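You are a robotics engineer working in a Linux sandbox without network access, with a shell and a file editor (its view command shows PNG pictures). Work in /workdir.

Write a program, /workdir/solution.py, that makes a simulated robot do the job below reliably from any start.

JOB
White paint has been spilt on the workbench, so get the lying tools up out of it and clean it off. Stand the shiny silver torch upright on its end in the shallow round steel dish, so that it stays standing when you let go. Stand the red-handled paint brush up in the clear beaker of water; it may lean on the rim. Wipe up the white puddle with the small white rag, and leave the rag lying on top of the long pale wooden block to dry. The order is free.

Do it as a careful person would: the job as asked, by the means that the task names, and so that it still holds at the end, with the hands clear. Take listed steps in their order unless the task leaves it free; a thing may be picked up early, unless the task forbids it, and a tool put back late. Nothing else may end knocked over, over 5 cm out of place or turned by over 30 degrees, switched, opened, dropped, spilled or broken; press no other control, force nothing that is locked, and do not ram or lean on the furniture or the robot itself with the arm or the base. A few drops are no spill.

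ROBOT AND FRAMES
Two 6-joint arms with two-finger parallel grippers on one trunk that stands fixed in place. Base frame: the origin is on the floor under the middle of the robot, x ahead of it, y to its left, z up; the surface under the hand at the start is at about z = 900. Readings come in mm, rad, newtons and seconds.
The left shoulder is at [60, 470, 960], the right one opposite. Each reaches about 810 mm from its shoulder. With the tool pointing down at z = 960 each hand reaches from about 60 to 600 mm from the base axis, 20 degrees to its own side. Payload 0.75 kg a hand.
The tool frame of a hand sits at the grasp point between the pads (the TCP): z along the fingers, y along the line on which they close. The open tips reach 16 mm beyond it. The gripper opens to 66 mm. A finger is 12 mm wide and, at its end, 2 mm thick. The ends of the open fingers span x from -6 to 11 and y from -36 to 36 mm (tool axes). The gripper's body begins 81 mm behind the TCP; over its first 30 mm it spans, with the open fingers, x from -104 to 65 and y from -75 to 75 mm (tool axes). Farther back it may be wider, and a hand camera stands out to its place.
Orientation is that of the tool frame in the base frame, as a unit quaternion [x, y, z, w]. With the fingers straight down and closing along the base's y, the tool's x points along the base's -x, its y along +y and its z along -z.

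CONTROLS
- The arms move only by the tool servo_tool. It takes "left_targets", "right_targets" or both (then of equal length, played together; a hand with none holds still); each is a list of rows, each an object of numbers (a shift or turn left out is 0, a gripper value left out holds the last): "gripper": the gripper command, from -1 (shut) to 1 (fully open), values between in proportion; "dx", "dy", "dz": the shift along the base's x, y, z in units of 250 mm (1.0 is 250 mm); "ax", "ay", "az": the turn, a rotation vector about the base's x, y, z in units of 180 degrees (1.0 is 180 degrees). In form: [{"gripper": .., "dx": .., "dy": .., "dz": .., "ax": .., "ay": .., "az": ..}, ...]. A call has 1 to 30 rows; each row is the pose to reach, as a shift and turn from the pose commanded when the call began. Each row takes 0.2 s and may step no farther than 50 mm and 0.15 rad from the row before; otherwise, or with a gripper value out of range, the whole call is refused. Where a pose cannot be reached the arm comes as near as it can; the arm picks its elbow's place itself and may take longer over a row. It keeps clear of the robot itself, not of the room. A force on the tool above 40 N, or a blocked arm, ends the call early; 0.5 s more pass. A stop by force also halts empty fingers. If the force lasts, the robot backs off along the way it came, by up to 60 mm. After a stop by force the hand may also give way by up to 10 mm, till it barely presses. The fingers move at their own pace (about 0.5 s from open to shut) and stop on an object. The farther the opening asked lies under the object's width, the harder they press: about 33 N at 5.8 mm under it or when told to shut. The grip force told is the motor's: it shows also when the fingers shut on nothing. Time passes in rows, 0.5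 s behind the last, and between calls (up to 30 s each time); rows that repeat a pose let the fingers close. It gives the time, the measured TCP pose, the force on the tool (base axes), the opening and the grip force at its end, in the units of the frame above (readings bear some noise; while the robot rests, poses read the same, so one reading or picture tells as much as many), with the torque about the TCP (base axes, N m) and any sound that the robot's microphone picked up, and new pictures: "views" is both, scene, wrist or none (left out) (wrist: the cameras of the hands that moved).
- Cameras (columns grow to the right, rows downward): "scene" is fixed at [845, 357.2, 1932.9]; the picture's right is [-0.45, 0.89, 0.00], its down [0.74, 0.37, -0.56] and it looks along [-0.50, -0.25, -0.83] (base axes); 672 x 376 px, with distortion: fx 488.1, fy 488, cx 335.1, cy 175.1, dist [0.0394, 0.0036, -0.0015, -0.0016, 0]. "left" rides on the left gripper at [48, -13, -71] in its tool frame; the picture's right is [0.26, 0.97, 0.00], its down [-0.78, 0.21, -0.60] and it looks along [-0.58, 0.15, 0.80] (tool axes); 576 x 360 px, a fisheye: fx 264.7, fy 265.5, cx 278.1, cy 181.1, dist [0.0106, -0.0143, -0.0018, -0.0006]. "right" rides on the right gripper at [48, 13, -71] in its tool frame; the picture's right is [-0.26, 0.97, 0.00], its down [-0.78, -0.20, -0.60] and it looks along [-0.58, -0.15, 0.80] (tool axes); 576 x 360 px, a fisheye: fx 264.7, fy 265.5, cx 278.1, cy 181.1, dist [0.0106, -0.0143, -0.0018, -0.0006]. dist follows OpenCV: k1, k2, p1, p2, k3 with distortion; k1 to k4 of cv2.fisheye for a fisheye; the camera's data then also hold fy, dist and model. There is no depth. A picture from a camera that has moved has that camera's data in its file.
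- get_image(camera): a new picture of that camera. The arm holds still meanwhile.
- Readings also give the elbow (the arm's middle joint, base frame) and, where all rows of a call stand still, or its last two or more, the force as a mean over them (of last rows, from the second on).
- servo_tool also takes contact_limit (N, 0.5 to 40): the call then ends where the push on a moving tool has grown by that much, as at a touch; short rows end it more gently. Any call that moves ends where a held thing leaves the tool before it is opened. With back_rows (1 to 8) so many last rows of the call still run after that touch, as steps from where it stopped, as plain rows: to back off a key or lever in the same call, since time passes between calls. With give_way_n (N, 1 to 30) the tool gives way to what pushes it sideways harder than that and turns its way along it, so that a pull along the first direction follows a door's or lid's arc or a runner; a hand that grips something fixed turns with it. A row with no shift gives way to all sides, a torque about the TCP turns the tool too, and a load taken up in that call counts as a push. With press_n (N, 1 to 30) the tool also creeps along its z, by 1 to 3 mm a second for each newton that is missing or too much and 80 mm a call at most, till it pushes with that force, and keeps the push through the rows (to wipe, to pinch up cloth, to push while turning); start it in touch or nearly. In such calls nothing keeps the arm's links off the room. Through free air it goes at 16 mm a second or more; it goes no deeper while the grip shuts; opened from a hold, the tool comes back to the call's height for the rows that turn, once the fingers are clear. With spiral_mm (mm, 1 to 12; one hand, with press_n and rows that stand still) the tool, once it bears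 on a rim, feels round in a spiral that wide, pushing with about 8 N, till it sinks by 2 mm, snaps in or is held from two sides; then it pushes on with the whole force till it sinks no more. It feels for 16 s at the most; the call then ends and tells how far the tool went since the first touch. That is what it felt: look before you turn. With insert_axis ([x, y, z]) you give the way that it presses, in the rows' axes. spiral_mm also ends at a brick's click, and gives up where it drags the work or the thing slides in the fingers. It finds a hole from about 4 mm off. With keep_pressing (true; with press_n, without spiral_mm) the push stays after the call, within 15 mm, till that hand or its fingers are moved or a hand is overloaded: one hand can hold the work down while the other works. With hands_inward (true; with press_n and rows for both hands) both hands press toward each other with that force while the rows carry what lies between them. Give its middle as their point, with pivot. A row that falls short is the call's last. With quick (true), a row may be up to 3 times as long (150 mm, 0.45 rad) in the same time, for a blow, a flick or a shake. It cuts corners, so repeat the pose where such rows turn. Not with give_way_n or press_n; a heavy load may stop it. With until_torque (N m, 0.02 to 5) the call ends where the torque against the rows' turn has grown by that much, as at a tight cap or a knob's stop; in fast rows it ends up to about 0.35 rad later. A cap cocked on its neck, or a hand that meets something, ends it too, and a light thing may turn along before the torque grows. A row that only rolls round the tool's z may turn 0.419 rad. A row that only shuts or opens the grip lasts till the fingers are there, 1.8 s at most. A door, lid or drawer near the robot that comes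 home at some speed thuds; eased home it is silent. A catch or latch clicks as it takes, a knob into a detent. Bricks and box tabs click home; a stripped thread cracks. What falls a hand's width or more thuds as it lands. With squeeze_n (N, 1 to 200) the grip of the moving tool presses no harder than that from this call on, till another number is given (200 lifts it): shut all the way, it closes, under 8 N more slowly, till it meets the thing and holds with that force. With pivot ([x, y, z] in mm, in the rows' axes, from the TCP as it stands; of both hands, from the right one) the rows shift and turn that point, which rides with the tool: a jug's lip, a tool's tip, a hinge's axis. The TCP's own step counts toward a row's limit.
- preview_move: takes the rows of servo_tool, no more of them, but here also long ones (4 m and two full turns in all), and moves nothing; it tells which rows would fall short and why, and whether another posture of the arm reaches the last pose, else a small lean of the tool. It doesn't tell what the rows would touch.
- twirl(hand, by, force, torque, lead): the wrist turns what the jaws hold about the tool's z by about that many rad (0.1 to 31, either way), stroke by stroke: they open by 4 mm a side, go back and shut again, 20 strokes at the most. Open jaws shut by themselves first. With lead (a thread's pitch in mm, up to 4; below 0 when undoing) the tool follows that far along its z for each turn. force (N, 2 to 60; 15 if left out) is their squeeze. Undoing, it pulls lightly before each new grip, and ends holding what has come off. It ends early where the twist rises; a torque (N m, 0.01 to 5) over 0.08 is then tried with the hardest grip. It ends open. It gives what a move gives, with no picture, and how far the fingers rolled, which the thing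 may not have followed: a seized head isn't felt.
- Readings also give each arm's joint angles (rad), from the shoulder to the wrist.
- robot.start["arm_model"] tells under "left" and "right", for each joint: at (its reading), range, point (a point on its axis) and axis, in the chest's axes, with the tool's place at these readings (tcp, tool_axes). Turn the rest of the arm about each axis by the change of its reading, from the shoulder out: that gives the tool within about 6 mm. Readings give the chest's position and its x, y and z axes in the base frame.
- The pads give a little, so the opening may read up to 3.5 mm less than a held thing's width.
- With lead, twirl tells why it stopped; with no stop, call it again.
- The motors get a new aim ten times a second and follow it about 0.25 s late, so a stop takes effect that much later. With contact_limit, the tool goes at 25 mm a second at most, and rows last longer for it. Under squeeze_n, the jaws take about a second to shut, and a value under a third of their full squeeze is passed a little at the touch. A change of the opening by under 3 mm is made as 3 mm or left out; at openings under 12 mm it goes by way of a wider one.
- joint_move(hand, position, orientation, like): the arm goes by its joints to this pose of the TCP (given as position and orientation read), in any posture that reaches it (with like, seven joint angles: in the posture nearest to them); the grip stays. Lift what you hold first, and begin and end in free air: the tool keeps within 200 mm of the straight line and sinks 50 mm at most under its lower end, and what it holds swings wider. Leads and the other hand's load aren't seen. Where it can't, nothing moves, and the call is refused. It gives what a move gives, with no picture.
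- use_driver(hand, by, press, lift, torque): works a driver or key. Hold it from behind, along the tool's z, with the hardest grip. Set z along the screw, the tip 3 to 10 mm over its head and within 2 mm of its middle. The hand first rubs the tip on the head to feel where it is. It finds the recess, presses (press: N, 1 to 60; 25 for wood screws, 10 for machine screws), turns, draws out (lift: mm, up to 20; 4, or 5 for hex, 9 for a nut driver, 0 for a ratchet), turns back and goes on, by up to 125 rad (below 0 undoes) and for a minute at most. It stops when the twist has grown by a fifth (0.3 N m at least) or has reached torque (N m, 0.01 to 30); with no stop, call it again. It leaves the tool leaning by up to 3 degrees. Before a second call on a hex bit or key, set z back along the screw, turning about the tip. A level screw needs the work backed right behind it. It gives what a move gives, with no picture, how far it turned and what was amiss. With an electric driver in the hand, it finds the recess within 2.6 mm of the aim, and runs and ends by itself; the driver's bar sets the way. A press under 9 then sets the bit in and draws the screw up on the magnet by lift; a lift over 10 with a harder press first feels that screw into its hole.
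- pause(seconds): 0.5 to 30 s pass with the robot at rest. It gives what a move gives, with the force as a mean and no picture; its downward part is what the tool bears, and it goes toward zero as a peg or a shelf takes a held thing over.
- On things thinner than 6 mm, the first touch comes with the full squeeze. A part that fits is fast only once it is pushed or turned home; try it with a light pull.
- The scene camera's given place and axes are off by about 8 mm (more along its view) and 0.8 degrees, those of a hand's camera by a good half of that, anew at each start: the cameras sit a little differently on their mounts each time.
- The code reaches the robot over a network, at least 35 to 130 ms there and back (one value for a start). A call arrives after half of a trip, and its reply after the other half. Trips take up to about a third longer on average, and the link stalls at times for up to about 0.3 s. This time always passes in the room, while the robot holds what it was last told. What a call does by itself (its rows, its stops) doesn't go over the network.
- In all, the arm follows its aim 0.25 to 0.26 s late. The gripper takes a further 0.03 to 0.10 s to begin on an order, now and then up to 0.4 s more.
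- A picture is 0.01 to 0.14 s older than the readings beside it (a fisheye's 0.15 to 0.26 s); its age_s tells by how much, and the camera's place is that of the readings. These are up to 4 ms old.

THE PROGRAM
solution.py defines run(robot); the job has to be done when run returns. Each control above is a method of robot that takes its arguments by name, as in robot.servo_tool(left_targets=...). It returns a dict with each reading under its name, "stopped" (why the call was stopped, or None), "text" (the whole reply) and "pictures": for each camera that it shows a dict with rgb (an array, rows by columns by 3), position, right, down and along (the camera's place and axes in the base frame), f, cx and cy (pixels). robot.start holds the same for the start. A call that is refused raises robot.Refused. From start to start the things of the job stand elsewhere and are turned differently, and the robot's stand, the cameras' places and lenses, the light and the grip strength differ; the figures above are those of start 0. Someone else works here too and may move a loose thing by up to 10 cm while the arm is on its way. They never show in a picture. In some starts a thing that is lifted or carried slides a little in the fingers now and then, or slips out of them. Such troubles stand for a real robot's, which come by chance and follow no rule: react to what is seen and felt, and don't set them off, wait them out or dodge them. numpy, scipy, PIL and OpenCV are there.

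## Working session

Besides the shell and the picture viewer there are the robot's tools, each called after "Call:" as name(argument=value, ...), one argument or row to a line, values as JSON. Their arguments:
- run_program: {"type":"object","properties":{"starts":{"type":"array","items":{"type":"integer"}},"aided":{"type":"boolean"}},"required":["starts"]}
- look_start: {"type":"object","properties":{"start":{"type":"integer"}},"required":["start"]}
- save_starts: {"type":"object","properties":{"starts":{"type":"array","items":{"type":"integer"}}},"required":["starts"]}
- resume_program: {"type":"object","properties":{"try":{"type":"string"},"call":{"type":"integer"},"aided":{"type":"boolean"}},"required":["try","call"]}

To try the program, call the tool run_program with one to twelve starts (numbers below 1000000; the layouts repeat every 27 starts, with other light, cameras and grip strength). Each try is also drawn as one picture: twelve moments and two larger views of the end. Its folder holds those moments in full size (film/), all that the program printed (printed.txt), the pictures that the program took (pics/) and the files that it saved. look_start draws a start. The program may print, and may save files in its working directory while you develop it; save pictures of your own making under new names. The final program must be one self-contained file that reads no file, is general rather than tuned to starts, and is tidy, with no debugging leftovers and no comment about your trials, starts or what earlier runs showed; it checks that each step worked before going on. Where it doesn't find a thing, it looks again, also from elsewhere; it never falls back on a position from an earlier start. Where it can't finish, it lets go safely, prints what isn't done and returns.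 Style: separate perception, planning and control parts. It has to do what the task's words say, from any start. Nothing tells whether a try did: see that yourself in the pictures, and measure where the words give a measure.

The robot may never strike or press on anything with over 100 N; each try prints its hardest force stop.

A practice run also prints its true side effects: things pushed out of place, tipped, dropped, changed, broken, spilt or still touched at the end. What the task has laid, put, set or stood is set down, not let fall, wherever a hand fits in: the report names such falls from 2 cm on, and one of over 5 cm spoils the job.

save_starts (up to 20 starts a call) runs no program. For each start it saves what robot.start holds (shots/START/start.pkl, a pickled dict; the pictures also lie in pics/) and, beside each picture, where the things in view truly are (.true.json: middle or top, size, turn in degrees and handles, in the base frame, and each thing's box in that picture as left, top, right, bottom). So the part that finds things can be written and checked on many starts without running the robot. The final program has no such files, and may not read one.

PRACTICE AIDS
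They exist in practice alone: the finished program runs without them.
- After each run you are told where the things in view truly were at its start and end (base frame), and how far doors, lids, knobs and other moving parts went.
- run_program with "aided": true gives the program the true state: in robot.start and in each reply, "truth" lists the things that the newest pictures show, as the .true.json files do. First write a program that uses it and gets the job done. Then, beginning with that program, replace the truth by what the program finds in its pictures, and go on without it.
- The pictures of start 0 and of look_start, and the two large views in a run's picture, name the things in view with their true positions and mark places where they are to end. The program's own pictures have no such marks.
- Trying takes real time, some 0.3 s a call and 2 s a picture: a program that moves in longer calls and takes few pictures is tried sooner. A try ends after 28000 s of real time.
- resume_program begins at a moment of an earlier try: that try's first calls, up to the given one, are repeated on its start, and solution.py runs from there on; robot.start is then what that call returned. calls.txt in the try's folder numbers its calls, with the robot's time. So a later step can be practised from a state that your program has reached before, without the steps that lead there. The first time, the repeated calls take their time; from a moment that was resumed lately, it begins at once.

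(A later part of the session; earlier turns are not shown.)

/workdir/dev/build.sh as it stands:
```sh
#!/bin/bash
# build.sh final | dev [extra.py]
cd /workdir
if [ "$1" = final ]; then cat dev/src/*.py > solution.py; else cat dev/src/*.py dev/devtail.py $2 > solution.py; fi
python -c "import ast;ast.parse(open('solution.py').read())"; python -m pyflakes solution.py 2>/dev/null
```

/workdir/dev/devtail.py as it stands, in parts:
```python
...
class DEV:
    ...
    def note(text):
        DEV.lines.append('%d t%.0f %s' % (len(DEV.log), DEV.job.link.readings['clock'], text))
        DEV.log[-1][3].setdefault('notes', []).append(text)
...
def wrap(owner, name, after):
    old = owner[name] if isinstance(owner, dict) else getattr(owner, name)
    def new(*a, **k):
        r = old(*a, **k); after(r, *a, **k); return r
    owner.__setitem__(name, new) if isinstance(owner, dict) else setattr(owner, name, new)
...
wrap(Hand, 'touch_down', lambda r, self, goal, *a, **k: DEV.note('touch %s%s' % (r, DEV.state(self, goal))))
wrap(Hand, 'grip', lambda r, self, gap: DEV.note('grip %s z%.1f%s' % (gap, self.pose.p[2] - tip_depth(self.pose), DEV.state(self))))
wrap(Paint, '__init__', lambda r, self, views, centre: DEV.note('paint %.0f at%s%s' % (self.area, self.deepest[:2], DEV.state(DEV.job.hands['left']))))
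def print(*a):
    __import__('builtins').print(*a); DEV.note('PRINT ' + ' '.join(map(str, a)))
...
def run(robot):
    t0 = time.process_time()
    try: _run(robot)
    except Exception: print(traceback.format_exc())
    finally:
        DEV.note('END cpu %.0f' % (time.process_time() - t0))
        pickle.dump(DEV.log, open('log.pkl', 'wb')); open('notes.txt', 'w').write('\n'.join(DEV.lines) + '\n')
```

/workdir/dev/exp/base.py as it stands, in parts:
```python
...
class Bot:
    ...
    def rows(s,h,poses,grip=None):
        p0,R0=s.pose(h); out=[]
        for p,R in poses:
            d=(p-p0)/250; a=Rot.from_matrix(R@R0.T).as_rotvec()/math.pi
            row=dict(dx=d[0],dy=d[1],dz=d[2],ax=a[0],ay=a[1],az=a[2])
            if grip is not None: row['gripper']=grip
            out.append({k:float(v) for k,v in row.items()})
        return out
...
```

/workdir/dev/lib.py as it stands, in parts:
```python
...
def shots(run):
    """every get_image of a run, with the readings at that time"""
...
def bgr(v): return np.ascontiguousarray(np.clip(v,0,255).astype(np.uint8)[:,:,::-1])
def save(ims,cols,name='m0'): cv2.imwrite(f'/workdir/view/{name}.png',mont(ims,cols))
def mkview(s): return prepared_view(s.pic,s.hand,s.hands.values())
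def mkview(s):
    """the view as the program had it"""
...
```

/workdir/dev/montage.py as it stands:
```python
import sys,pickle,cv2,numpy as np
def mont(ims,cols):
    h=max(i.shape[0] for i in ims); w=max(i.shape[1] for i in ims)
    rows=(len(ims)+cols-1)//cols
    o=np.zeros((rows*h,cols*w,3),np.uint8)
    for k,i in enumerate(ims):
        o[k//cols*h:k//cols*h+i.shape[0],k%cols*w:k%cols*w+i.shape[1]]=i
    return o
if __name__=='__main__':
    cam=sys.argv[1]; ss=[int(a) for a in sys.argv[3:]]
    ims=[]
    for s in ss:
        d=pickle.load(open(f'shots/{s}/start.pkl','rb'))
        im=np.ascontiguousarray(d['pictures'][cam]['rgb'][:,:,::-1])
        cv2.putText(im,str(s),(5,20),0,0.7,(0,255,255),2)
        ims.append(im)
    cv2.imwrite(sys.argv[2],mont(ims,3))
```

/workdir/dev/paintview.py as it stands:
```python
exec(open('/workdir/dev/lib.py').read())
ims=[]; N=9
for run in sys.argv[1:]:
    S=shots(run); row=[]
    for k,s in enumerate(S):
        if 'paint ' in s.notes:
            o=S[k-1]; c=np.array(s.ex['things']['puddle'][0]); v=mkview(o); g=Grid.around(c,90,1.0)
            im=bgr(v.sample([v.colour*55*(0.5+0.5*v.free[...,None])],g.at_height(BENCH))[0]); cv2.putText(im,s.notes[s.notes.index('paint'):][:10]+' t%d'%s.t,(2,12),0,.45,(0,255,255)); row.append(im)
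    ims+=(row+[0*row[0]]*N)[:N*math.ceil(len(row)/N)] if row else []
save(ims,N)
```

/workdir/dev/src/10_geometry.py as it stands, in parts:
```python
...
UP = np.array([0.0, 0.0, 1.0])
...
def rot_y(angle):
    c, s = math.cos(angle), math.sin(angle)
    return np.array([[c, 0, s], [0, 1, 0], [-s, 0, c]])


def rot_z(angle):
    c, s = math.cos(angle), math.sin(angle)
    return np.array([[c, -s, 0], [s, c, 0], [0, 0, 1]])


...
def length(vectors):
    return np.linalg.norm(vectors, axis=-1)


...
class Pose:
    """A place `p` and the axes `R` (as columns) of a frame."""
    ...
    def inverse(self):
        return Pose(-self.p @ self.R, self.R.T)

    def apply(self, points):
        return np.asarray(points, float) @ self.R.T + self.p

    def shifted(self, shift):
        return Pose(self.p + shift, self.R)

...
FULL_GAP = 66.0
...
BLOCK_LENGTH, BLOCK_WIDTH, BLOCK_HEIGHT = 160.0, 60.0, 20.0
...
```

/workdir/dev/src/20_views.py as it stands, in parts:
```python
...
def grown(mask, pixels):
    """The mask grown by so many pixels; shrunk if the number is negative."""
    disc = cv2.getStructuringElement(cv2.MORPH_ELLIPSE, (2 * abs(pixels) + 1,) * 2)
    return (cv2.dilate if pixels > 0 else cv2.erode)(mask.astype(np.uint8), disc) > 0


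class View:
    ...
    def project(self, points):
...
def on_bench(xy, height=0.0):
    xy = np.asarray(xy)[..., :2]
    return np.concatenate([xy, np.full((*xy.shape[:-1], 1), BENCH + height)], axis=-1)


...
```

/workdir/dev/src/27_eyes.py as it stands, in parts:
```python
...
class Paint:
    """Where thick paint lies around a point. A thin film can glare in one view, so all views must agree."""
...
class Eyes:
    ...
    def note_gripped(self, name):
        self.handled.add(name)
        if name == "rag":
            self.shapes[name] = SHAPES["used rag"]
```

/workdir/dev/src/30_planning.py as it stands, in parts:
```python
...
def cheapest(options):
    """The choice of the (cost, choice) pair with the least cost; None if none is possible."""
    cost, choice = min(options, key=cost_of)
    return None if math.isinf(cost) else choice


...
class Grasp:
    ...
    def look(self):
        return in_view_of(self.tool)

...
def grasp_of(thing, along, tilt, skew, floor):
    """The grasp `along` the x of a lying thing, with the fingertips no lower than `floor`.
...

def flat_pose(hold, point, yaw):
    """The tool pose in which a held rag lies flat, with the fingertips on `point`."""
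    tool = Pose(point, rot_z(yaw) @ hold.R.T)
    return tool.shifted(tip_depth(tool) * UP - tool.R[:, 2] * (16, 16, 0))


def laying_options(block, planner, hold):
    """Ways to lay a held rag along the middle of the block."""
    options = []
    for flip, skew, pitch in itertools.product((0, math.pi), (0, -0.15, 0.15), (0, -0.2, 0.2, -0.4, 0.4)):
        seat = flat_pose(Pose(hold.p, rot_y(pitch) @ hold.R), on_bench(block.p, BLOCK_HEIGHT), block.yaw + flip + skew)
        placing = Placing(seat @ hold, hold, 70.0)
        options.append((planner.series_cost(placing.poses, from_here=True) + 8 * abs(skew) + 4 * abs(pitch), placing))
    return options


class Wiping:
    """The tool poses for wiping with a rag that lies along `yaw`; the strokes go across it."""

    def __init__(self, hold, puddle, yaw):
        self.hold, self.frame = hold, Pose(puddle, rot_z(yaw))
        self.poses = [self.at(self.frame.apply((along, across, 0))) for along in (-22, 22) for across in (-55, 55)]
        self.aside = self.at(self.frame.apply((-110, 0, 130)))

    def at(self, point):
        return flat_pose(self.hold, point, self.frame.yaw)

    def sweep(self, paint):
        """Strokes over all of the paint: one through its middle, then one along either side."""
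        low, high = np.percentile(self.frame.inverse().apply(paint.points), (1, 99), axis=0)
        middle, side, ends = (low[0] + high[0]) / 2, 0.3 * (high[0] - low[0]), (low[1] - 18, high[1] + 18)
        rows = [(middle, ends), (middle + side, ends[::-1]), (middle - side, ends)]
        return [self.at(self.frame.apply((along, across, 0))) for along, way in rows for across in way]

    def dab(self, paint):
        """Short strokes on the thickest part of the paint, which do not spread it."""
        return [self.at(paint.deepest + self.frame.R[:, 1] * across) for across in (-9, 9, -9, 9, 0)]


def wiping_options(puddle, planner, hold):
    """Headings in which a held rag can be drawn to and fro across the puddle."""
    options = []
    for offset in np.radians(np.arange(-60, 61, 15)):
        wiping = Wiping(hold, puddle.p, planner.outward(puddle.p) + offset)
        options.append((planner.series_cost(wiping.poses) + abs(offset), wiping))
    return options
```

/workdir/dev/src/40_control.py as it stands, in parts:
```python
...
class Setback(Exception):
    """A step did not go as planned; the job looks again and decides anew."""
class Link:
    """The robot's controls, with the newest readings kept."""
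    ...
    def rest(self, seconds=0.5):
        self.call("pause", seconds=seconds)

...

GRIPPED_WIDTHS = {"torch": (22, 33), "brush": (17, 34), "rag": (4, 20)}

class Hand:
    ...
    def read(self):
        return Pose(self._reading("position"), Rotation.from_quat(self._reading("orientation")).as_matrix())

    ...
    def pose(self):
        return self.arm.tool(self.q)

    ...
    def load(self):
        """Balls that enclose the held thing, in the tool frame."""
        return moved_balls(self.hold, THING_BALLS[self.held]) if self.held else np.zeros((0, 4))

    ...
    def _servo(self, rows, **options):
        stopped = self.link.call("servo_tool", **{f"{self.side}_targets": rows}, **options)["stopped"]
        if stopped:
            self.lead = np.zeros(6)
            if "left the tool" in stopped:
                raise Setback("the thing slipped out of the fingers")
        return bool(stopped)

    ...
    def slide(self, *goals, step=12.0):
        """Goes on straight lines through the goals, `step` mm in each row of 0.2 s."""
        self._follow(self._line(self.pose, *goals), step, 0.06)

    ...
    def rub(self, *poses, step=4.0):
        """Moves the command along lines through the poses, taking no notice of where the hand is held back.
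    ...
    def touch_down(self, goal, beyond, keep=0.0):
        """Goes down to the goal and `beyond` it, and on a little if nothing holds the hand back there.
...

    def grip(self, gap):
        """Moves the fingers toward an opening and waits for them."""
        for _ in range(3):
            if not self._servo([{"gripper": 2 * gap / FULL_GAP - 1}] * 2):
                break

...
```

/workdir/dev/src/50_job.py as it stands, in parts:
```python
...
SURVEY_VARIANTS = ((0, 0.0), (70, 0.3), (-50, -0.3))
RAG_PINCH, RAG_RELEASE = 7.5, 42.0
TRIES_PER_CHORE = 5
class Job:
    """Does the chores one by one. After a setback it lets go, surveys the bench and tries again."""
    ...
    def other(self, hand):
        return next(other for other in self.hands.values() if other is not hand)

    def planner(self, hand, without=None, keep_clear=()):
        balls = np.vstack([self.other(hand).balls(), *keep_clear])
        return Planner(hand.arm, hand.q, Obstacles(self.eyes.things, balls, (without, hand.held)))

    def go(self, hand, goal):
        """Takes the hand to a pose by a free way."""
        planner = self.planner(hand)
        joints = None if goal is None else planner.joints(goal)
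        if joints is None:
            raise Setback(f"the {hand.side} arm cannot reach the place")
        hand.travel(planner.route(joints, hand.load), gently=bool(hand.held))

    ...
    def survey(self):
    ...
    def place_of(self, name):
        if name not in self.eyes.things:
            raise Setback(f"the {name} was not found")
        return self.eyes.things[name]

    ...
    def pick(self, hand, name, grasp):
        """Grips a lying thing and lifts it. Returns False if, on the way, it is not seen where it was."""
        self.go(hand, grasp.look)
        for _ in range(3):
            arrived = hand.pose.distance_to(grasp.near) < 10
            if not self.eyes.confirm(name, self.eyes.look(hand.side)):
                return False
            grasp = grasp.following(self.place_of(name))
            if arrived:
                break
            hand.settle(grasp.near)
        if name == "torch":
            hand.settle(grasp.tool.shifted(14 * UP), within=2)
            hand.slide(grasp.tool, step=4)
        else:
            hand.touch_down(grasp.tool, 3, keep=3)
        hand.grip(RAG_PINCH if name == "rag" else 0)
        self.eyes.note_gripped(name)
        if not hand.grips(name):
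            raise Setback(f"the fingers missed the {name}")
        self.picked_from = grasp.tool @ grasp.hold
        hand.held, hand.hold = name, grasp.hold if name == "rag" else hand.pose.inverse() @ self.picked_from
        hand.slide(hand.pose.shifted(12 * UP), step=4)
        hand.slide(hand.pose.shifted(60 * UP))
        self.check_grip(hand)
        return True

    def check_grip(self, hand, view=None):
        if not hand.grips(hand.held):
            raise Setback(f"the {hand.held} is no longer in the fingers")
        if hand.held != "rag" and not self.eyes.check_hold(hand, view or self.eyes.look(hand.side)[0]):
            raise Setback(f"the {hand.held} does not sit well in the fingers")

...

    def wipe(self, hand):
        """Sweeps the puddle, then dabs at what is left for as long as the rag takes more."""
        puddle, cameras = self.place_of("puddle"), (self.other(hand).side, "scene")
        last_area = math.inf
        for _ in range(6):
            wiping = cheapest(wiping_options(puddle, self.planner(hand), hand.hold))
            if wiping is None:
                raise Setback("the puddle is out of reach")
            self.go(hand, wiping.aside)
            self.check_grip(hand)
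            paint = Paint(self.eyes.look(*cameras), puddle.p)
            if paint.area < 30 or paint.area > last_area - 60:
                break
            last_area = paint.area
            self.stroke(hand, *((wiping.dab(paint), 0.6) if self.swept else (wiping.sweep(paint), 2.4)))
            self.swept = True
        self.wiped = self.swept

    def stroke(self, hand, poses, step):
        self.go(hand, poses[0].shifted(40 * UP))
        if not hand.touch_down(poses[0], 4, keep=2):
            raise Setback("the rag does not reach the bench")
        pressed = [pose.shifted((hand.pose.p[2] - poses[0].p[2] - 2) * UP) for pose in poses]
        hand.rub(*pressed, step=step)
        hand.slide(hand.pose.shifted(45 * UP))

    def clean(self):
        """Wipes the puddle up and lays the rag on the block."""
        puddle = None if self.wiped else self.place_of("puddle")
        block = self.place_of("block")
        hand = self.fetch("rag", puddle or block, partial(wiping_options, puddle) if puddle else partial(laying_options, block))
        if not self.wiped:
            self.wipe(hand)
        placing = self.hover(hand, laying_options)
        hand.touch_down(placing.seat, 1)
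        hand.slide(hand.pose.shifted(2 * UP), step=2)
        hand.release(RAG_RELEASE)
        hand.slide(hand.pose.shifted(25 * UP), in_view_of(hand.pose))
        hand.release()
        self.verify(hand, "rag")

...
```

```bash
cd /workdir && python - <<'EOF'
import re
p='dev/src/30_planning.py'; s=open(p).read()
i=s.index('class Wiping:'); j=s.index('def wiping_options')
s=s[:i]+'''class Wiping:
    """The tool poses for wiping with a rag that lies along `yaw`.

    The rag is pinched at its middle, so it bears on the bench mostly with its two ends.
    """

    END, DAB_PITCH = 30.0, 0.25

    def __init__(self, hold, puddle, yaw):
        self.hold, self.frame = hold, Pose(puddle, rot_z(yaw))
        self.poses = [self.at(along, across) for along in (-22, 22) for across in (-55, 55)] + [self.dab(puddle)]
        self.aside = self.at(-110, 0).shifted(130 * UP)

    def at(self, along, across):
        return flat_pose(self.hold, self.frame.apply((along, across, 0)), self.frame.yaw)

    def gathering(self, paint):
        """Strokes across the rag that push the paint from both sides toward its middle."""
        low, high = np.percentile(self.frame.inverse().apply(paint.points), (1, 99), axis=0)
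        along, across, _ = (low + high) / 2
        return [[self.at(along + row * (high[0] - low[0]), y) for y in (start, across)]
                for row in (0.2, -0.2) for start in (low[1] - 22, high[1] + 22)]

    def dab(self, point):
        """The pose that presses the rag's far end flat on a point."""
        return flat_pose(self.hold, point - self.END * self.frame.R[:, 0], self.frame.yaw, self.DAB_PITCH)


'''+s[j:]
s=s.replace('''def flat_pose(hold, point, yaw):
    """The tool pose in which a held rag lies flat, with the fingertips on `point`."""
    tool = Pose(point, rot_z(yaw) @ hold.R.T)''','''def flat_pose(hold, point, yaw, pitch=0.0):
    """The tool pose in which a held rag lies along `yaw`, with the fingertips on `point`."""
    tool = Pose(point, rot_z(yaw) @ hold.R.T @ rot_y(pitch))''')
s=s.replace("seat = flat_pose(Pose(hold.p, rot_y(pitch) @ hold.R), on_bench(block.p, BLOCK_HEIGHT), block.yaw + flip + skew)","seat = flat_pose(hold, on_bench(block.p, BLOCK_HEIGHT), block.yaw + flip + skew, pitch)")
open(p,'w').write(s)

p='dev/src/40_control.py'; s=open(p).read()
s=s.replace('"rag": (4, 20)}','"rag": (3, 20)}')
s=s.replace('''            if "left the tool" in stopped:
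''','''            if self.held and "left the tool" in stopped:
''')
i=s.index('    def grip(self, gap):')
s=s[:i]+'''    def grip(self, gap=0.0, squeeze=200):
        """Moves the fingers toward an opening, with no more than so many newtons, and waits for them."""
        for _ in range(3):
            if not self._servo([{"gripper": 2 * gap / FULL_GAP - 1}] * 2, squeeze_n=squeeze):
                break

    def release(self, gap=FULL_GAP):
        self.held = self.hold = None
        self.grip(gap)
'''
open(p,'w').write(s)

p='dev/src/50_job.py'; s=open(p).read()
s=s.replace("RAG_PINCH, RAG_RELEASE = 7.5, 42.0","SQUEEZES = {\"torch\": 200, \"brush\": 200, \"rag\": 10}\nRAG_RELEASE = 42.0")
s=s.replace('''        hand.grip(RAG_PINCH if name == "rag" else 0)
        self.eyes.note_gripped(name)
''','''        self.eyes.note_gripped(name)
        hand.grip(squeeze=SQUEEZES[name])
''')
i=s.index('    def wipe(self, hand):'); j=s.index('    def clean(self):')
s=s[:i]+'''    def wipe(self, hand):
        """Wipes the puddle together, then dabs at what is left for as long as the rag takes more."""
        puddle, cameras = self.place_of("puddle"), (self.other(hand).side, "scene")
        areas = [math.inf] * 2
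        for _ in range(9):
            wiping = cheapest(wiping_options(puddle, self.planner(hand), hand.hold))
            if wiping is None:
                raise Setback("the puddle is out of reach")
            self.go(hand, wiping.aside)
            self.check_grip(hand)
            paint = Paint(self.eyes.look(*cameras), puddle.p)
            if paint.area < 30 or paint.area > areas[-2] - 40:
                break
            areas.append(paint.area)
            if self.swept:
                self.stroke(hand, [wiping.dab(paint.deepest)], dwell=15)
            else:
                for poses in wiping.gathering(paint):
                    self.stroke(hand, poses)
            self.swept = True
        self.wiped = self.swept

    def stroke(self, hand, poses, dwell=0.0):
        self.go(hand, poses[0].shifted(40 * UP))
        if not hand.touch_down(poses[0], 4, keep=2):
            raise Setback("the rag does not reach the bench")
        if dwell:
            self.link.rest(dwell)
        else:
            hand.rub(*[pose.shifted((hand.pose.p[2] - poses[0].p[2] - 2) * UP) for pose in poses], step=4)
        hand.slide(hand.pose.shifted(45 * UP))

'''+s[j:]
open(p,'w').write(s)
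p='dev/devtail.py'; s=open(p).read()
s=s.replace("wrap(Hand, 'grip', lambda r, self, gap:","wrap(Hand, 'grip', lambda r, self, gap=0, squeeze=0:")
open(p,'w').write(s)
EOF
cat > dev/exp/x2.py <<'EOF'

_old_rest = Link.rest
def _rest(self, seconds=0.5):
    _old_rest(self, seconds)
    if seconds > 5: DEV.job.eyes.look('left', 'right'); DEV.note('contact')
Link.rest = _rest
def xdo(self):
    self.survey()
    self.clean()
Job.do = xdo
EOF
python - <<'EOF'
exec(open('/workdir/dev/lib.py').read())
g=grasp_of(Pose((500,240,903),rot_z(-0.7)),0,0.6,0,900)
for p in (0,0.25):
    T=flat_pose(g.hold,np.array([310,-50,900.]),-1.1,p); print(T.R[:,2].round(2),math.acos(-T.R[2,2]),(T@g.hold).R[:,0]*100)
EOF
dev/build.sh dev dev/exp/x2.py
```

```text
[ 0.3 -0.5 -0.8] 0.6000000000000001 [ 45.4 -89.1  -0. ]
[ 0.2 -0.3 -0.9] 0.3500000000000004 [ 43.9 -86.4 -24.7]
```

Call:
run_program(
  starts=[2,0],
  aided=true,
)

```text
start 2: the program ran to its end; ended at 346 s after 187 calls; force stops 0; side effects: none; picture: runs/027_start2/film.png
truly, at the start (base frame, mm): torch middle [314.0, 272.0, 922.0], turned 82.0 degrees; steel parts dish middle [495.0, 85.0, 921.0], turned 176.0 degrees; paint brush middle [362.0, -384.0, 908.0], turned 130.0 degrees; water beaker middle [456.0, -91.0, 960.0], turned 92.0 degrees; white rag middle [495.0, 241.0, 903.0], its own corners [[442.0, 257.0, 903.0], [514.0, 193.0, 903.0], [547.0, 223.0, 903.0], [475.0, 287.0, 903.0]], 100% lying open; maple offcut middle [302.0, 467.0, 910.0], turned -59.0 degrees; sanding block middle [528.0, -539.0, 910.0], turned -42.0 degrees; inner neck holder bar middle [159.0, -807.0, 1020.0], turned to -0.0 degrees (shut 0.0, open 110.0); guitar neck middle [104.0, -771.0, 992.0], turned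 -21.0 degrees; black meter plug middle [597.0, -670.0, 967.0], turned -86.0 degrees; spare knob middle [622.0, -514.0, 912.0], turned -90.0 degrees; red meter plug middle [606.0, -688.0, 967.0], turned -86.0 degrees; high E guitar string middle [224.0, -824.0, 944.0]; B guitar string middle [200.0, -821.0, 941.0]; G guitar string middle [182.0, -815.0, 933.0]; D guitar string middle [177.0, -820.0, 930.0]
truly, at the end (base frame, mm): torch middle [314.0, 272.0, 922.0], turned 82.0 degrees; steel parts dish middle [495.0, 85.0, 921.0], turned 176.0 degrees; paint brush middle [362.0, -384.0, 908.0], turned 130.0 degrees; water beaker middle [456.0, -91.0, 960.0], turned 92.0 degrees; white rag middle [298.0, 474.0, 929.0], its own corners [[265.0, 512.0, 923.0], [301.0, 432.0, 923.0], [325.0, 437.0, 923.0], [286.0, 512.0, 922.0]], 71% lying open; maple offcut middle [302.0, 467.0, 910.0], turned -59.0 degrees; old bridge plate middle [500.0, 500.0, 906.0], turned -90.0 degrees; dull control plate middle [590.0, 480.0, 901.0], turned -95.0 degrees; pliers middle [572.0, -120.0, 908.0], turned -98.0 degrees
truly, parts that move: inner neck holder bar turns from 0 (shut) to 110 (open) degrees: -0 at the start, -0 to -0 on the way, -0 at the end; cleaner start key slides from 0 (shut) to 2 (open) mm: -0 at the start, -0 to -0 on the way, -0 at the end; buffing wheel turns from 0 (shut) to 360 (open) degrees: 0 at the start, 0 to 0 on the way, 0 at the end; buffer power key slides from 0 (shut) to 2 (open) mm: -0 at the start, -0 to -0 on the way, -0 at the end; cleaner lid turns from 0 (shut) to 105 (open) degrees: -0 at the start, -0 to -0 on the way, -0 at the end; kitchen scale tare button slides from 0 (shut) to 2 (open) mm: -0 at the start, -0 to -0 on the way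, -0 at the end

start 0: the program ran to its end; ended at 369 s after 199 calls; force stops 0; side effects: none; picture: runs/027_start0/film.png
truly, at the start (base frame, mm): torch middle [336.0, 98.0, 922.0], turned -74.0 degrees; steel parts dish middle [525.0, 92.0, 921.0], turned -100.0 degrees; paint brush middle [343.0, -238.0, 908.0], turned 171.0 degrees; water beaker middle [453.0, -102.0, 960.0], turned 68.0 degrees; white rag middle [495.0, 241.0, 903.0], its own corners [[442.0, 257.0, 903.0], [514.0, 193.0, 903.0], [547.0, 223.0, 903.0], [475.0, 287.0, 903.0]], 100% lying open; maple offcut middle [374.0, 509.0, 910.0], turned -11.0 degrees; sanding block middle [528.0, -539.0, 910.0], turned -42.0 degrees; inner neck holder bar middle [159.0, -807.0, 1020.0], turned to -0.0 degrees (shut 0.0, open 110.0); guitar neck middle [104.0, -771.0, 992.0], turned -21.0 degrees; black meter plug middle [597.0, -670.0, 967.0], turned -86.0 degrees; neck screw middle [496.0, -748.0, 920.0], turned -111.0 degrees; red meter plug middle [606.0, -688.0, 967.0], turned -86.0 degrees; high E guitar string middle [224.0, -824.0, 944.0]; B guitar string middle [200.0, -821.0, 941.0]; G guitar string middle [182.0, -815.0, 933.0]; neck screw middle [516.0, -741.0, 903.0], turned -110.0 degrees
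truly, at the end (base frame, mm): torch middle [336.0, 100.0, 922.0], turned -75.0 degrees; steel parts dish middle [525.0, 92.0, 921.0], turned -100.0 degrees; paint brush middle [343.0, -238.0, 908.0], turned 171.0 degrees; water beaker middle [453.0, -102.0, 960.0], turned 68.0 degrees; white rag middle [370.0, 507.0, 929.0], its own corners [[321.0, 511.0, 923.0], [393.0, 478.0, 923.0], [408.0, 492.0, 923.0], [333.0, 533.0, 923.0]], 68% lying open; maple offcut middle [374.0, 509.0, 910.0], turned -11.0 degrees; old bridge plate middle [500.0, 500.0, 906.0], turned -90.0 degrees; dull control plate middle [590.0, 480.0, 901.0], turned -95.0 degrees; pliers middle [572.0, -120.0, 908.0], turned -98.0 degrees
truly, parts that move: inner neck holder bar turns from 0 (shut) to 110 (open) degrees: -0 at the start, -0 to -0 on the way, -0 at the end; cleaner start key slides from 0 (shut) to 2 (open) mm: -0 at the start, -0 to -0 on the way, -0 at the end; buffing wheel turns from 0 (shut) to 360 (open) degrees: 0 at the start, 0 to 0 on the way, 0 at the end; cleaner lid turns from 0 (shut) to 105 (open) degrees: -0 at the start, -0 to -0 on the way, -0 at the end; buffer power key slides from 0 (shut) to 2 (open) mm: -0 at the start, -0 to -0 on the way, -0 at the end; kitchen scale tare button slides from 0 (shut) to 2 (open) mm: -0 at the start, -0 to -0 on the way, -0 at the end
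```

```bash
cd /workdir && grep -v ' reg ' runs/027_start2/notes.txt | cut -c1-110 | grep -E 'grip|paint|PRINT|STOP|touch' | head -30;  python - <<'EOF'
exec(open('/workdir/dev/lib.py').read())
ims=[]
for run in ('runs/027_start2','runs/027_start0'):
  S=shots(run); row=[]
  for k,s in enumerate(S):
    if 'contact' in s.notes and len(row)<4:
      for o in (S[k-1],s):
        v=mkview(o); u=v.project(o.hands['left'].pose.apply((-10,0,16))); r=(70 if o.cam=='right' else 150); kk=200/r
        M=np.array([[kk,0,200-kk*u[0]],[0,kk,150-kk*u[1]]]); row.append(bgr(cv2.warpAffine(v.rgb,M,(400,300),flags=cv2.INTER_CUBIC)))
  ims+=row
save(ims,4,'m1')
EOF
python dev/paintview.py runs/027_start2 runs/027_start0
```

```text
28 t41 touch True l err[-0.2 -1.1  1. ][-0.5 -0.1 -0. ] F[ 4  1 16] g66.1/0.1
29 t47 grip 0 z901.6 l F[-2  2 14] g12.2/3.7
35 t55 paint 4320 at[306.5 -52.7] l F[0 2 2] g4.9/12.5
40 t62 touch True l err[-1.3  0.4 -2. ][0.4 0.6 0.6] F[-2  4 -7] g4.9/12.6
46 t72 touch True l err[-0.9 -0.6 -0.8][-0.3  0.1  0.6] F[ 3 -2 11] g4.9/12.4
53 t84 touch True l err[-1.2 -1.9 -1.3][-0.2  0.2 -0.2] F[-3  4 -8] g4.9/12.2
61 t95 touch True l err[-0.4  0.8  0.6][-0.1  0.1 -0.1] F[-6  7 -6] g4.9/12.4
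67 t103 paint 3182 at[312.5 -64.7] l F[  7 -15   2] g4.9/12.0
70 t109 touch True l err[ 1.2 -0.8 -1.1][-0.2 -0.7 -0.3] F[ 4 -8 14] g4.9/12.3
79 t130 paint 2279 at[314.  -81.2] l F[  7 -16   4] g4.9/13.1
85 t138 touch True l err[-0.4  1.7  1.2][ 0.2 -0.4 -0.3] F[-5  9 -5] g4.9/12.5
94 t160 paint 1863 at[312.5 -82.7] l F[  8 -14   4] g4.9/12.2
98 t166 touch True l err[ 0.5 -0.7  2.1][-0.2 -0.7  0. ] F[-4  8 -5] g4.9/12.5
107 t188 paint 1404 at[309.5 -85.7] l F[  7 -16   4] g4.9/12.1
111 t194 touch True l err[-0.3 -1.   2.2][-0.2 -0.4 -0.5] F[-2  5 -7] g4.9/12.6
120 t215 paint 1222 at[305.  -87.2] l F[  7 -15   4] g4.9/11.5
124 t221 touch True l err[0.  0.9 2.9][ 0.  -0.5 -0.2] F[-2  8 -8] g4.5/12.2
133 t243 paint 1053 at[305.  -90.2] l F[  7 -16   6] g4.5/11.9
137 t249 touch True l err[-1.  -0.8  3.7][-0.3  0.1 -0.2] F[-5  8 -6] g4.5/12.2
146 t270 paint 938 at[305.  -88.7] l F[  6 -13   4] g4.5/12.3
152 t278 touch True l err[0.3 2.7 3.9][ 0.1 -0.5 -0.1] F[-4  9 -6] g4.5/12.0
161 t300 paint 868 at[306.5 -88.7] l F[  7 -16   4] g4.5/11.7
165 t306 touch True l err[-0.1 -0.6  3. ][-0.  -0.3 -0.5] F[-4  7 -7] g4.5/12.1
182 t339 touch True l err[-0.6 -0.   0.7][-0.5 -0.1 -0.3] F[  2  -2 -10] g4.5/12.0
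184 t341 grip 42.0 z922.8 l F[ 0  1 -8] g41.6/0.1
186 t345 grip 66.0 z984.6 l F[-2 -9 -3] g65.8/0.1
```

View /workdir/view/m0.png

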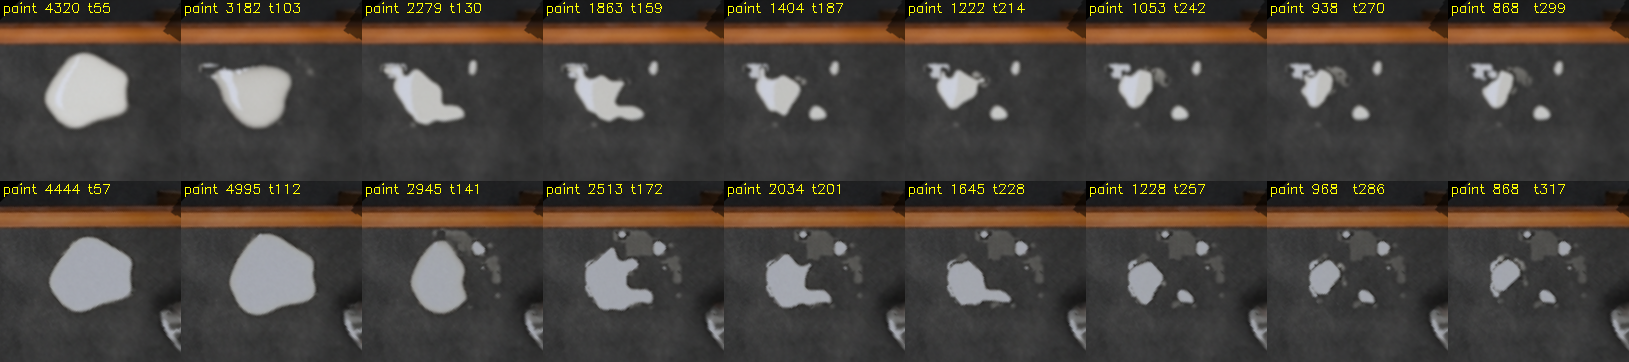

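View /workdir/view/m1.png

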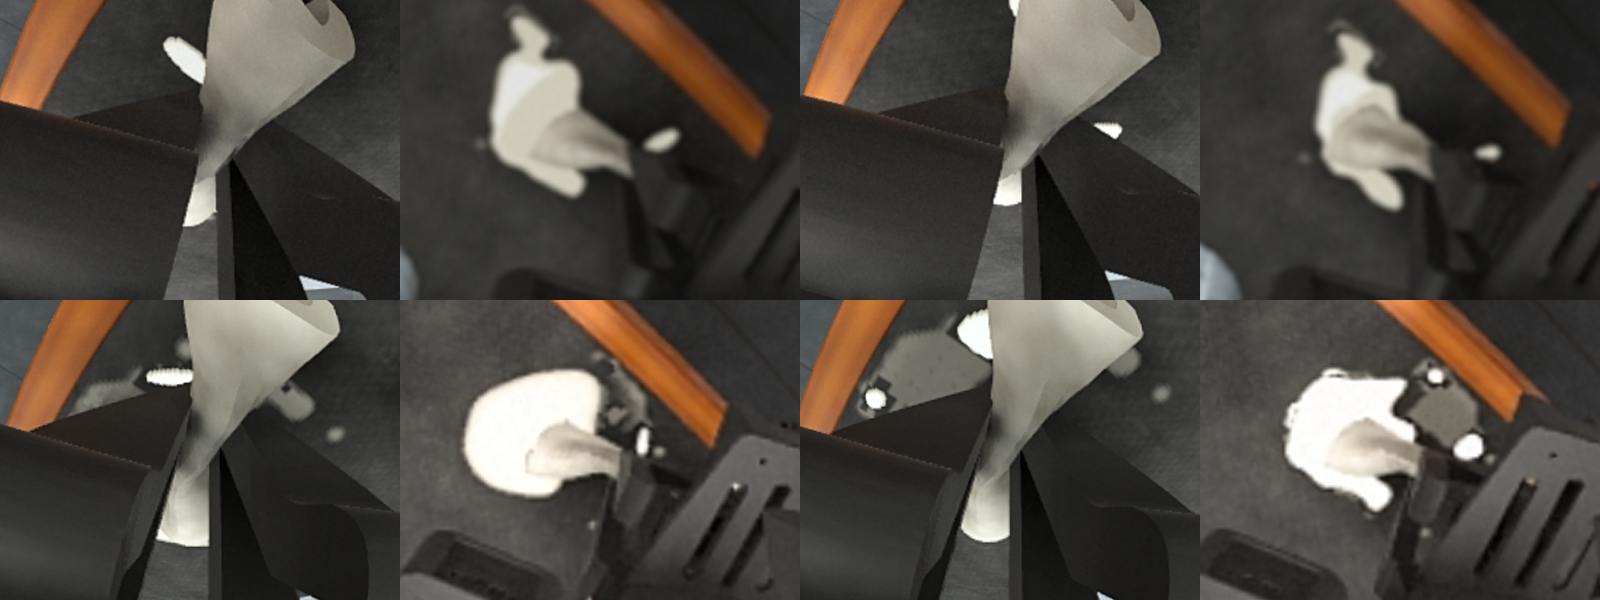

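```bash
cd /workdir
cat > dev/exp/replay.py <<'EOF'

class Replay:
    def __init__(self, robot, run, n):
        self.robot, self.log, self.n, self.i = robot, pickle.load(open('/workdir/runs/%s/log.pkl' % run, 'rb'))[:n + 1], n, 0
        self.start, self.Refused = self.log[0][2], robot.Refused
    def __getattr__(self, name):
        def call(**k):
            if self.i >= self.n: return getattr(self.robot, name)(**k)
            self.i += 1
            assert self.log[self.i][0] == name, (self.i, name, self.log[self.i][0])
            return self.log[self.i][2]
        return call
_run2 = run
def run(robot): _run2(Replay(robot, *REPLAY))
EOF
grep paint runs/027_start0/notes.txt | cut -c1-60 | tail -2; sed -n '172,178p' runs/027_start0/calls.txt | cut -c1-100
```

```text
155 t287 paint 968 at[315.9 -87.4] l F[  6 -16   4] g4.8/10.
171 t318 paint 868 at[314.4 -87.4] l F[  6 -16   6] g4.8/10.
172 321.4 s servo_tool
173 323.3 s servo_tool
174 324.3 s servo_tool
175 339.9 s pause
176 341.1 s pause
177 341.2 s get_image
178 341.4 s get_image
```

```bash
cd /workdir && cat > dev/exp/x3.py <<'EOF'

REPLAY = ('027_start0', 170)
def xwipe(self, hand):
    puddle, cameras = self.place_of("puddle"), (self.other(hand).side, "scene")
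    for k in range(18):
        wiping = cheapest(wiping_options(puddle, self.planner(hand), hand.hold))
        self.go(hand, wiping.aside)
        paint = Paint(self.eyes.look(*cameras), puddle.p)
        if k == 17: raise Setback('end')
        if k >= 8:
            Wiping.END, Wiping.DAB_PITCH = [(38, 0.25), (38, 0.45), (30, 0.45)][k % 3]
        if k: self.stroke(hand, [wiping.dab(paint.deepest)], dwell=15 if k < 8 else 30)
        else:
            for poses in wiping.gathering(paint): self.stroke(hand, poses)
Job.wipe = xwipe
EOF
dev/build.sh dev "dev/exp/x2.py dev/exp/x3.py dev/exp/replay.py"
```

```text
(no output)
```

Call:
resume_program(
  try="027_start0",
  call=170,
  aided=true,
)

```text
start 0: the program ran to its end; ended at 318 s after 0 calls; force stops 0; side effects: rag is still touched; picture: runs/028_start0/film.png
truly, at the start (base frame, mm): torch middle [336.0, 98.0, 922.0], turned -74.0 degrees; steel parts dish middle [525.0, 92.0, 921.0], turned -100.0 degrees; paint brush middle [343.0, -238.0, 908.0], turned 171.0 degrees; water beaker middle [453.0, -102.0, 960.0], turned 68.0 degrees; white rag middle [495.0, 241.0, 903.0], its own corners [[442.0, 257.0, 903.0], [514.0, 193.0, 903.0], [547.0, 223.0, 903.0], [475.0, 287.0, 903.0]], 100% lying open; maple offcut middle [374.0, 509.0, 910.0], turned -11.0 degrees; sanding block middle [528.0, -539.0, 910.0], turned -42.0 degrees; inner neck holder bar middle [159.0, -807.0, 1020.0], turned to -0.0 degrees (shut 0.0, open 110.0); guitar neck middle [104.0, -771.0, 992.0], turned -21.0 degrees; black meter plug middle [597.0, -670.0, 967.0], turned -86.0 degrees; neck screw middle [496.0, -748.0, 920.0], turned -111.0 degrees; red meter plug middle [606.0, -688.0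, 967.0], turned -86.0 degrees; high E guitar string middle [224.0, -824.0, 944.0]; B guitar string middle [200.0, -821.0, 941.0]; G guitar string middle [182.0, -815.0, 933.0]; neck screw middle [516.0, -741.0, 903.0], turned -110.0 degrees
truly, at the end (base frame, mm): torch middle [336.0, 100.0, 922.0], turned -75.0 degrees; steel parts dish middle [525.0, 92.0, 921.0], turned -100.0 degrees; paint brush middle [343.0, -238.0, 908.0], turned 171.0 degrees; water beaker middle [453.0, -102.0, 960.0], turned 68.0 degrees; white rag middle [260.0, 53.0, 1051.0], its own corners [[234.0, 94.0, 1043.0], [257.0, 16.0, 1039.0], [281.0, 12.0, 1041.0], [258.0, 93.0, 1044.0]], 45% lying open; maple offcut middle [374.0, 509.0, 910.0], turned -11.0 degrees; pliers middle [572.0, -120.0, 908.0], turned -98.0 degrees
truly, parts that move: inner neck holder bar turns from 0 (shut) to 110 (open) degrees: -0 at the start, -0 to -0 on the way, -0 at the end; cleaner start key slides from 0 (shut) to 2 (open) mm: -0 at the start, -0 to -0 on the way, -0 at the end; buffing wheel turns from 0 (shut) to 360 (open) degrees: 0 at the start, 0 to 0 on the way, 0 at the end; cleaner lid turns from 0 (shut) to 105 (open) degrees: -0 at the start, -0 to -0 on the way, -0 at the end; kitchen scale tare button slides from 0 (shut) to 2 (open) mm: -0 at the start, -0 to -0 on the way, -0 at the end
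Traceback (most recent call last):
  File "solution.py", line 1698, in run
    try: _run(robot)
         ~~~~^^^^^^^
  File "solution.py", line 1641, in run
    Job(robot).do()
    ~~~~~~~~~~~~~^^
  File "solution.py", line 1711, in xdo
    self.clean()
    ~~~~~~~~~~^^
  File "solution.py", line 1600, in clean
    self.wipe(hand)
    ~~~~~~~~~^^^^^^
  File "solution.py", line 1724, in xwipe
    if k: self.stroke(hand, [wiping.dab(paint.deepest)], dwell=15 if k < 8 else 30)
          ~~~~~~~~~~~^^^^^^^^^^^^^^^^^^^^^^^^^^^^^^^^^^^^^^^^^^^^^^^^^^^^^^^^^^^^^^
  File "solution.py", line 1585, in stroke
    self.go(hand, poses[0].shifted(40 * UP))
    ~~~~~~~^^^^^^^^^^^^^^^^^^^^^^^^^^^^^^^^^
  File "solution.py", line 1406, in go
    raise Setback(f"the {hand.side} arm cannot reach the place")
<run_path>.Setback: the left arm cannot reach the place
```

```bash
cd /workdir && grep plan runs/027_start*/notes.txt; sed -i 's/\[(38, 0.25), (38, 0.45), (30, 0.45)\]/[(38, 0.25), (44, 0.3), (33, 0.28)]/' dev/exp/x3.py; dev/build.sh dev "dev/exp/x2.py dev/exp/x3.py dev/exp/replay.py"
```

```text
runs/027_start0/notes.txt:19 t21 plan rag left cost6.1 along0 tilt0.40
runs/027_start2/notes.txt:19 t20 plan rag left cost0.7 along-0 tilt0.60
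```

Call:
resume_program(
  try="027_start0",
  call=170,
  aided=true,
)

```text
start 0: the program ran to its end; ended at 729 s after 125 calls; force stops 0; side effects: rag is still touched; picture: runs/029_start0/film.png
truly, at the start (base frame, mm): torch middle [336.0, 98.0, 922.0], turned -74.0 degrees; steel parts dish middle [525.0, 92.0, 921.0], turned -100.0 degrees; paint brush middle [343.0, -238.0, 908.0], turned 171.0 degrees; water beaker middle [453.0, -102.0, 960.0], turned 68.0 degrees; white rag middle [495.0, 241.0, 903.0], its own corners [[442.0, 257.0, 903.0], [514.0, 193.0, 903.0], [547.0, 223.0, 903.0], [475.0, 287.0, 903.0]], 100% lying open; maple offcut middle [374.0, 509.0, 910.0], turned -11.0 degrees; sanding block middle [528.0, -539.0, 910.0], turned -42.0 degrees; inner neck holder bar middle [159.0, -807.0, 1020.0], turned to -0.0 degrees (shut 0.0, open 110.0); guitar neck middle [104.0, -771.0, 992.0], turned -21.0 degrees; black meter plug middle [597.0, -670.0, 967.0], turned -86.0 degrees; neck screw middle [496.0, -748.0, 920.0], turned -111.0 degrees; red meter plug middle [606.0, -688.0, 967.0], turned -86.0 degrees; high E guitar string middle [224.0, -824.0, 944.0]; B guitar string middle [200.0, -821.0, 941.0]; G guitar string middle [182.0, -815.0, 933.0]; neck screw middle [516.0, -741.0, 903.0], turned -110.0 degrees
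truly, at the end (base frame, mm): torch middle [336.0, 100.0, 922.0], turned -75.0 degrees; steel parts dish middle [525.0, 92.0, 921.0], turned -100.0 degrees; paint brush middle [343.0, -238.0, 908.0], turned 171.0 degrees; water beaker middle [453.0, -102.0, 960.0], turned 68.0 degrees; white rag middle [258.0, 50.0, 1051.0], its own corners [[234.0, 92.0, 1042.0], [252.0, 16.0, 1039.0], [275.0, 9.0, 1040.0], [258.0, 90.0, 1043.0]], 42% lying open; maple offcut middle [374.0, 509.0, 910.0], turned -11.0 degrees; pliers middle [572.0, -120.0, 908.0], turned -98.0 degrees
truly, parts that move: inner neck holder bar turns from 0 (shut) to 110 (open) degrees: -0 at the start, -0 to -0 on the way, -0 at the end; cleaner start key slides from 0 (shut) to 2 (open) mm: -0 at the start, -0 to -0 on the way, -0 at the end
Traceback (most recent call last):
  File "solution.py", line 1698, in run
    try: _run(robot)
         ~~~~^^^^^^^
  File "solution.py", line 1641, in run
    Job(robot).do()
    ~~~~~~~~~~~~~^^
  File "solution.py", line 1711, in xdo
    self.clean()
    ~~~~~~~~~~^^
  File "solution.py", line 1600, in clean
    self.wipe(hand)
    ~~~~~~~~~^^^^^^
  File "solution.py", line 1721, in xwipe
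    if k == 17: raise Setback('end')
                ^^^^^^^^^^^^^^^^^^^^
<run_path>.Setback: end
```

```bash
cd /workdir && python dev/paintview.py runs/029_start0; grep -E 'touch' runs/029_start0/notes.txt | tail -9 | cut -c1-90
```

```text
175 t338 touch True l err[-2.1  0.5 -4.3][-0.7  0.   0. ] F[ 10 -25   5] g4.8/10.1
189 t382 touch True l err[ 1.2 -0.3 -4.4][-0.  -0.3  0.1] F[  6 -15  14] g4.8/10.6
202 t426 touch True l err[ 1.9 -0.1 -4.2][-0.3 -0.4 -0. ] F[  6 -15  15] g4.8/10.3
217 t470 touch True l err[ 2.2 -0.1  6. ][-0.4 -0.8 -0.1] F[ 0  2 -8] g4.8/10.4
231 t515 touch True l err[-0.2 -0.3 -3.7][-0.3  0.5 -0.1] F[  5 -13  13] g4.8/10.7
245 t559 touch True l err[ 0.8  0.2 -4.2][-0.  -0.3  0. ] F[  5 -12  15] g4.8/10.5
259 t603 touch True l err[ 3.1  0.5 -0.4][-0.2 -0.5 -0. ] F[-7 13 -4] g4.8/9.9
273 t648 touch True l err[ 0.5 -0.5 -3.5][ 0.  -0.1 -0.3] F[-4 10 -4] g4.8/10.6
287 t692 touch True l err[-0.2  1.1 -2.2][ 0.2 -0.6  0. ] F[-7 15 -5] g4.8/10.0
```

View /workdir/view/m0.png

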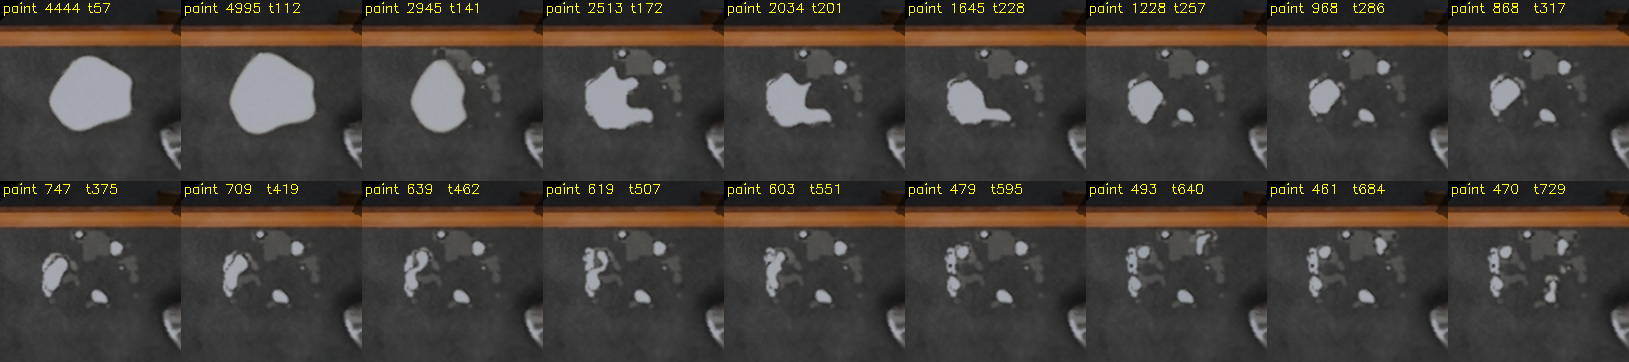

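```bash
cd /workdir && cat > dev/wet.py <<'EOF'
exec(open('/workdir/dev/lib.py').read())
ims=[]
for run in sys.argv[1:]:
    S=shots(run); rows=[]; mask={}
    for k,s in enumerate(S):
        if 'paint ' in s.notes:
            out=[s.t,float(s.notes[s.notes.index('paint'):].split()[1])]
            for o in S[k-2:k+1]:
                if o.t<s.t-1.5: continue
                v=mkview(o); T=o.hands['left'].pose; u=v.project(T.apply((0,0,14))); r=(70*v.focal[0]/length(T.p-v.pose.p)) if o.cam!='left' else 180; kk=100/r
                M=np.array([[kk,0,100-kk*u[0]],[0,kk,100-kk*u[1]]]); c=cv2.warpAffine(v.rgb,M,(200,200),flags=cv2.INTER_CUBIC); cc=cv2.warpAffine(v.colour,M,(200,200),flags=cv2.INTER_CUBIC)
                m=grown((cc.min(axis=2)>1.7)&(c.max(axis=2)<250),-3)
                out+=[m.sum(),*c[m].mean(axis=0)[[0,2]],100*cc[m].mean()] if m.any() else [0,0,0,0]
                if len(rows) in(0,4): ims.append(bgr(c*(1-0.4*m[...,None]*np.array([1,0,1]))))
            rows.append(out)
    print(run); print(np.array(rows))
save(ims,8)
EOF
python dev/wet.py runs/029_start0 runs/027_start2
```

```text
runs/029_start0
[[  57.1 4444.  1295.   215.   195.4  258.4  216.   220.5  208.7  255.7]
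 [ 112.8 4995.  1317.   211.7  191.5  254.9  413.   224.8  213.3  261. ]
 [ 141.3 2945.  1595.   208.   188.7  256.  1123.   222.   210.3  257.8]
 [ 172.1 2513.  1113.   213.2  193.3  248.4 1075.   222.9  211.8  259. ]
 [ 201.1 2034.  1594.   203.4  186.4  266.2 1062.   224.   213.6  260.9]
 [ 228.5 1645.  1583.   213.7  195.8  265.7 1068.   223.4  212.3  259.8]
 [ 257.4 1228.   810.   209.6  191.3  244.3 1073.   222.9  212.2  259.4]
 [ 286.6  968.   986.   208.8  191.1  251.1 1054.   219.9  208.8  255.7]
 [ 317.6  868.  1602.   212.9  195.2  265.4 1052.   221.1  209.5  256.7]
 [ 375.1  747.  1080.   199.7  180.8  252.7 1248.   197.3  185.4  224.3]
 [ 419.3  709.  1232.   200.   181.5  256.3 1235.   195.9  184.   222.7]
 [ 462.5  639.  1090.   209.9  190.5  253.6 1277.   198.2  186.1  225.3]
 [ 507.2  619.  1068.   207.5  188.8  254.4 1259.   196.6  185.1  223.7]
 [ 551.9  603.  1430.   208.4  188.8  253.7 1293.   197.6  185.8  224.7]
 [ 595.9  479.  1043.   203.3  185.3  256.1 1300.   197.6  185.9  224.7]
 [ 640.2  493.   858.   223.2  201.2  246.  1371.   197.4  186.4  224.8]
 [ 684.6  461.  1187.   210.8  191.7  254.9 1265.   198.   186.5  225.3]
 [ 729.   470.  1193.   198.9  180.6  255.  1279.   196.8  185.3  223.9]]
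runs/027_start2
[[  55.2 4320.  1636.   201.8  178.5  339.  1303.   174.9  155.8  350.5]
 [ 103.2 3182.  1421.   177.6  152.9  276.3  864.   155.3  137.8  310.6]
 [ 130.4 2279.  1422.   188.8  163.   278.7 1028.   156.3  139.   313.2]
 [ 159.8 1863.  1526.   193.7  167.6  286.7 1125.   155.   137.6  310.7]
 [ 187.5 1404.  1541.   194.6  168.6  288.7 1151.   153.8  136.2  307.6]
 [ 214.9 1222.  1548.   183.2  158.5  290.6 1195.   157.1  139.   313.9]
 [ 242.6 1053.  1589.   181.9  157.1  289.5 1197.   157.8  140.1  316. ]
 [ 270.2  938.  1556.   194.9  168.6  285.  1134.   155.2  137.6  310.5]
 [ 299.5  868.  1549.   188.6  163.3  287.2 1145.   157.6  140.   315.6]]
```

```bash
cd /workdir; grep paint runs/027_start0/notes.txt | cut -c1-60 | head -4; cat > dev/exp/x3.py <<'EOF'

REPLAY = ('027_start0', 98)
def xwipe(self, hand):
    puddle, cameras = self.place_of("puddle"), (self.other(hand).side, "scene")
    for k in range(18):
        wiping = cheapest(wiping_options(puddle, self.planner(hand), hand.hold))
        self.go(hand, wiping.aside)
        paint = Paint(self.eyes.look(*cameras), puddle.p)
        if k == 3:
            Wiping.END = 38
            self.stroke(hand, [wiping.dab(puddle.p + (-23, 27, 0))], dwell=30)
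        elif k == 4:
            self.stroke(hand, [wiping.dab(puddle.p + (-28, y, 0)) for y in (20, -15, 20, -15)])
        elif k == 5:
            self.stroke(hand, [wiping.dab(puddle.p + (x, 10, 0)) for x in (-40, -15, -40, -15)])
        elif k == 6: return 1 / 0
        elif k: self.stroke(hand, [wiping.dab(paint.deepest)], dwell=15)
        else:
            for poses in wiping.gathering(paint): self.stroke(hand, poses)
Job.wipe = xwipe
EOF
sed -i 's/    except Exception: print(traceback.format_exc())/    except ZeroDivisionError: pass\n    except Exception: print(traceback.format_exc())/' dev/devtail.py
```

```text
36 t57 paint 4444 at[312.9 -52.9] l F[-2  8 -3] g4.8/10.5
72 t113 paint 4995 at[312.9 -54.4] l F[  7 -14   4] g4.8/10.
85 t141 paint 2945 at[318.9 -67.9] l F[  7 -15   5] g4.8/10.
101 t172 paint 2513 at[320.4 -78.4] l F[  6 -14   5] g4.8/11
```

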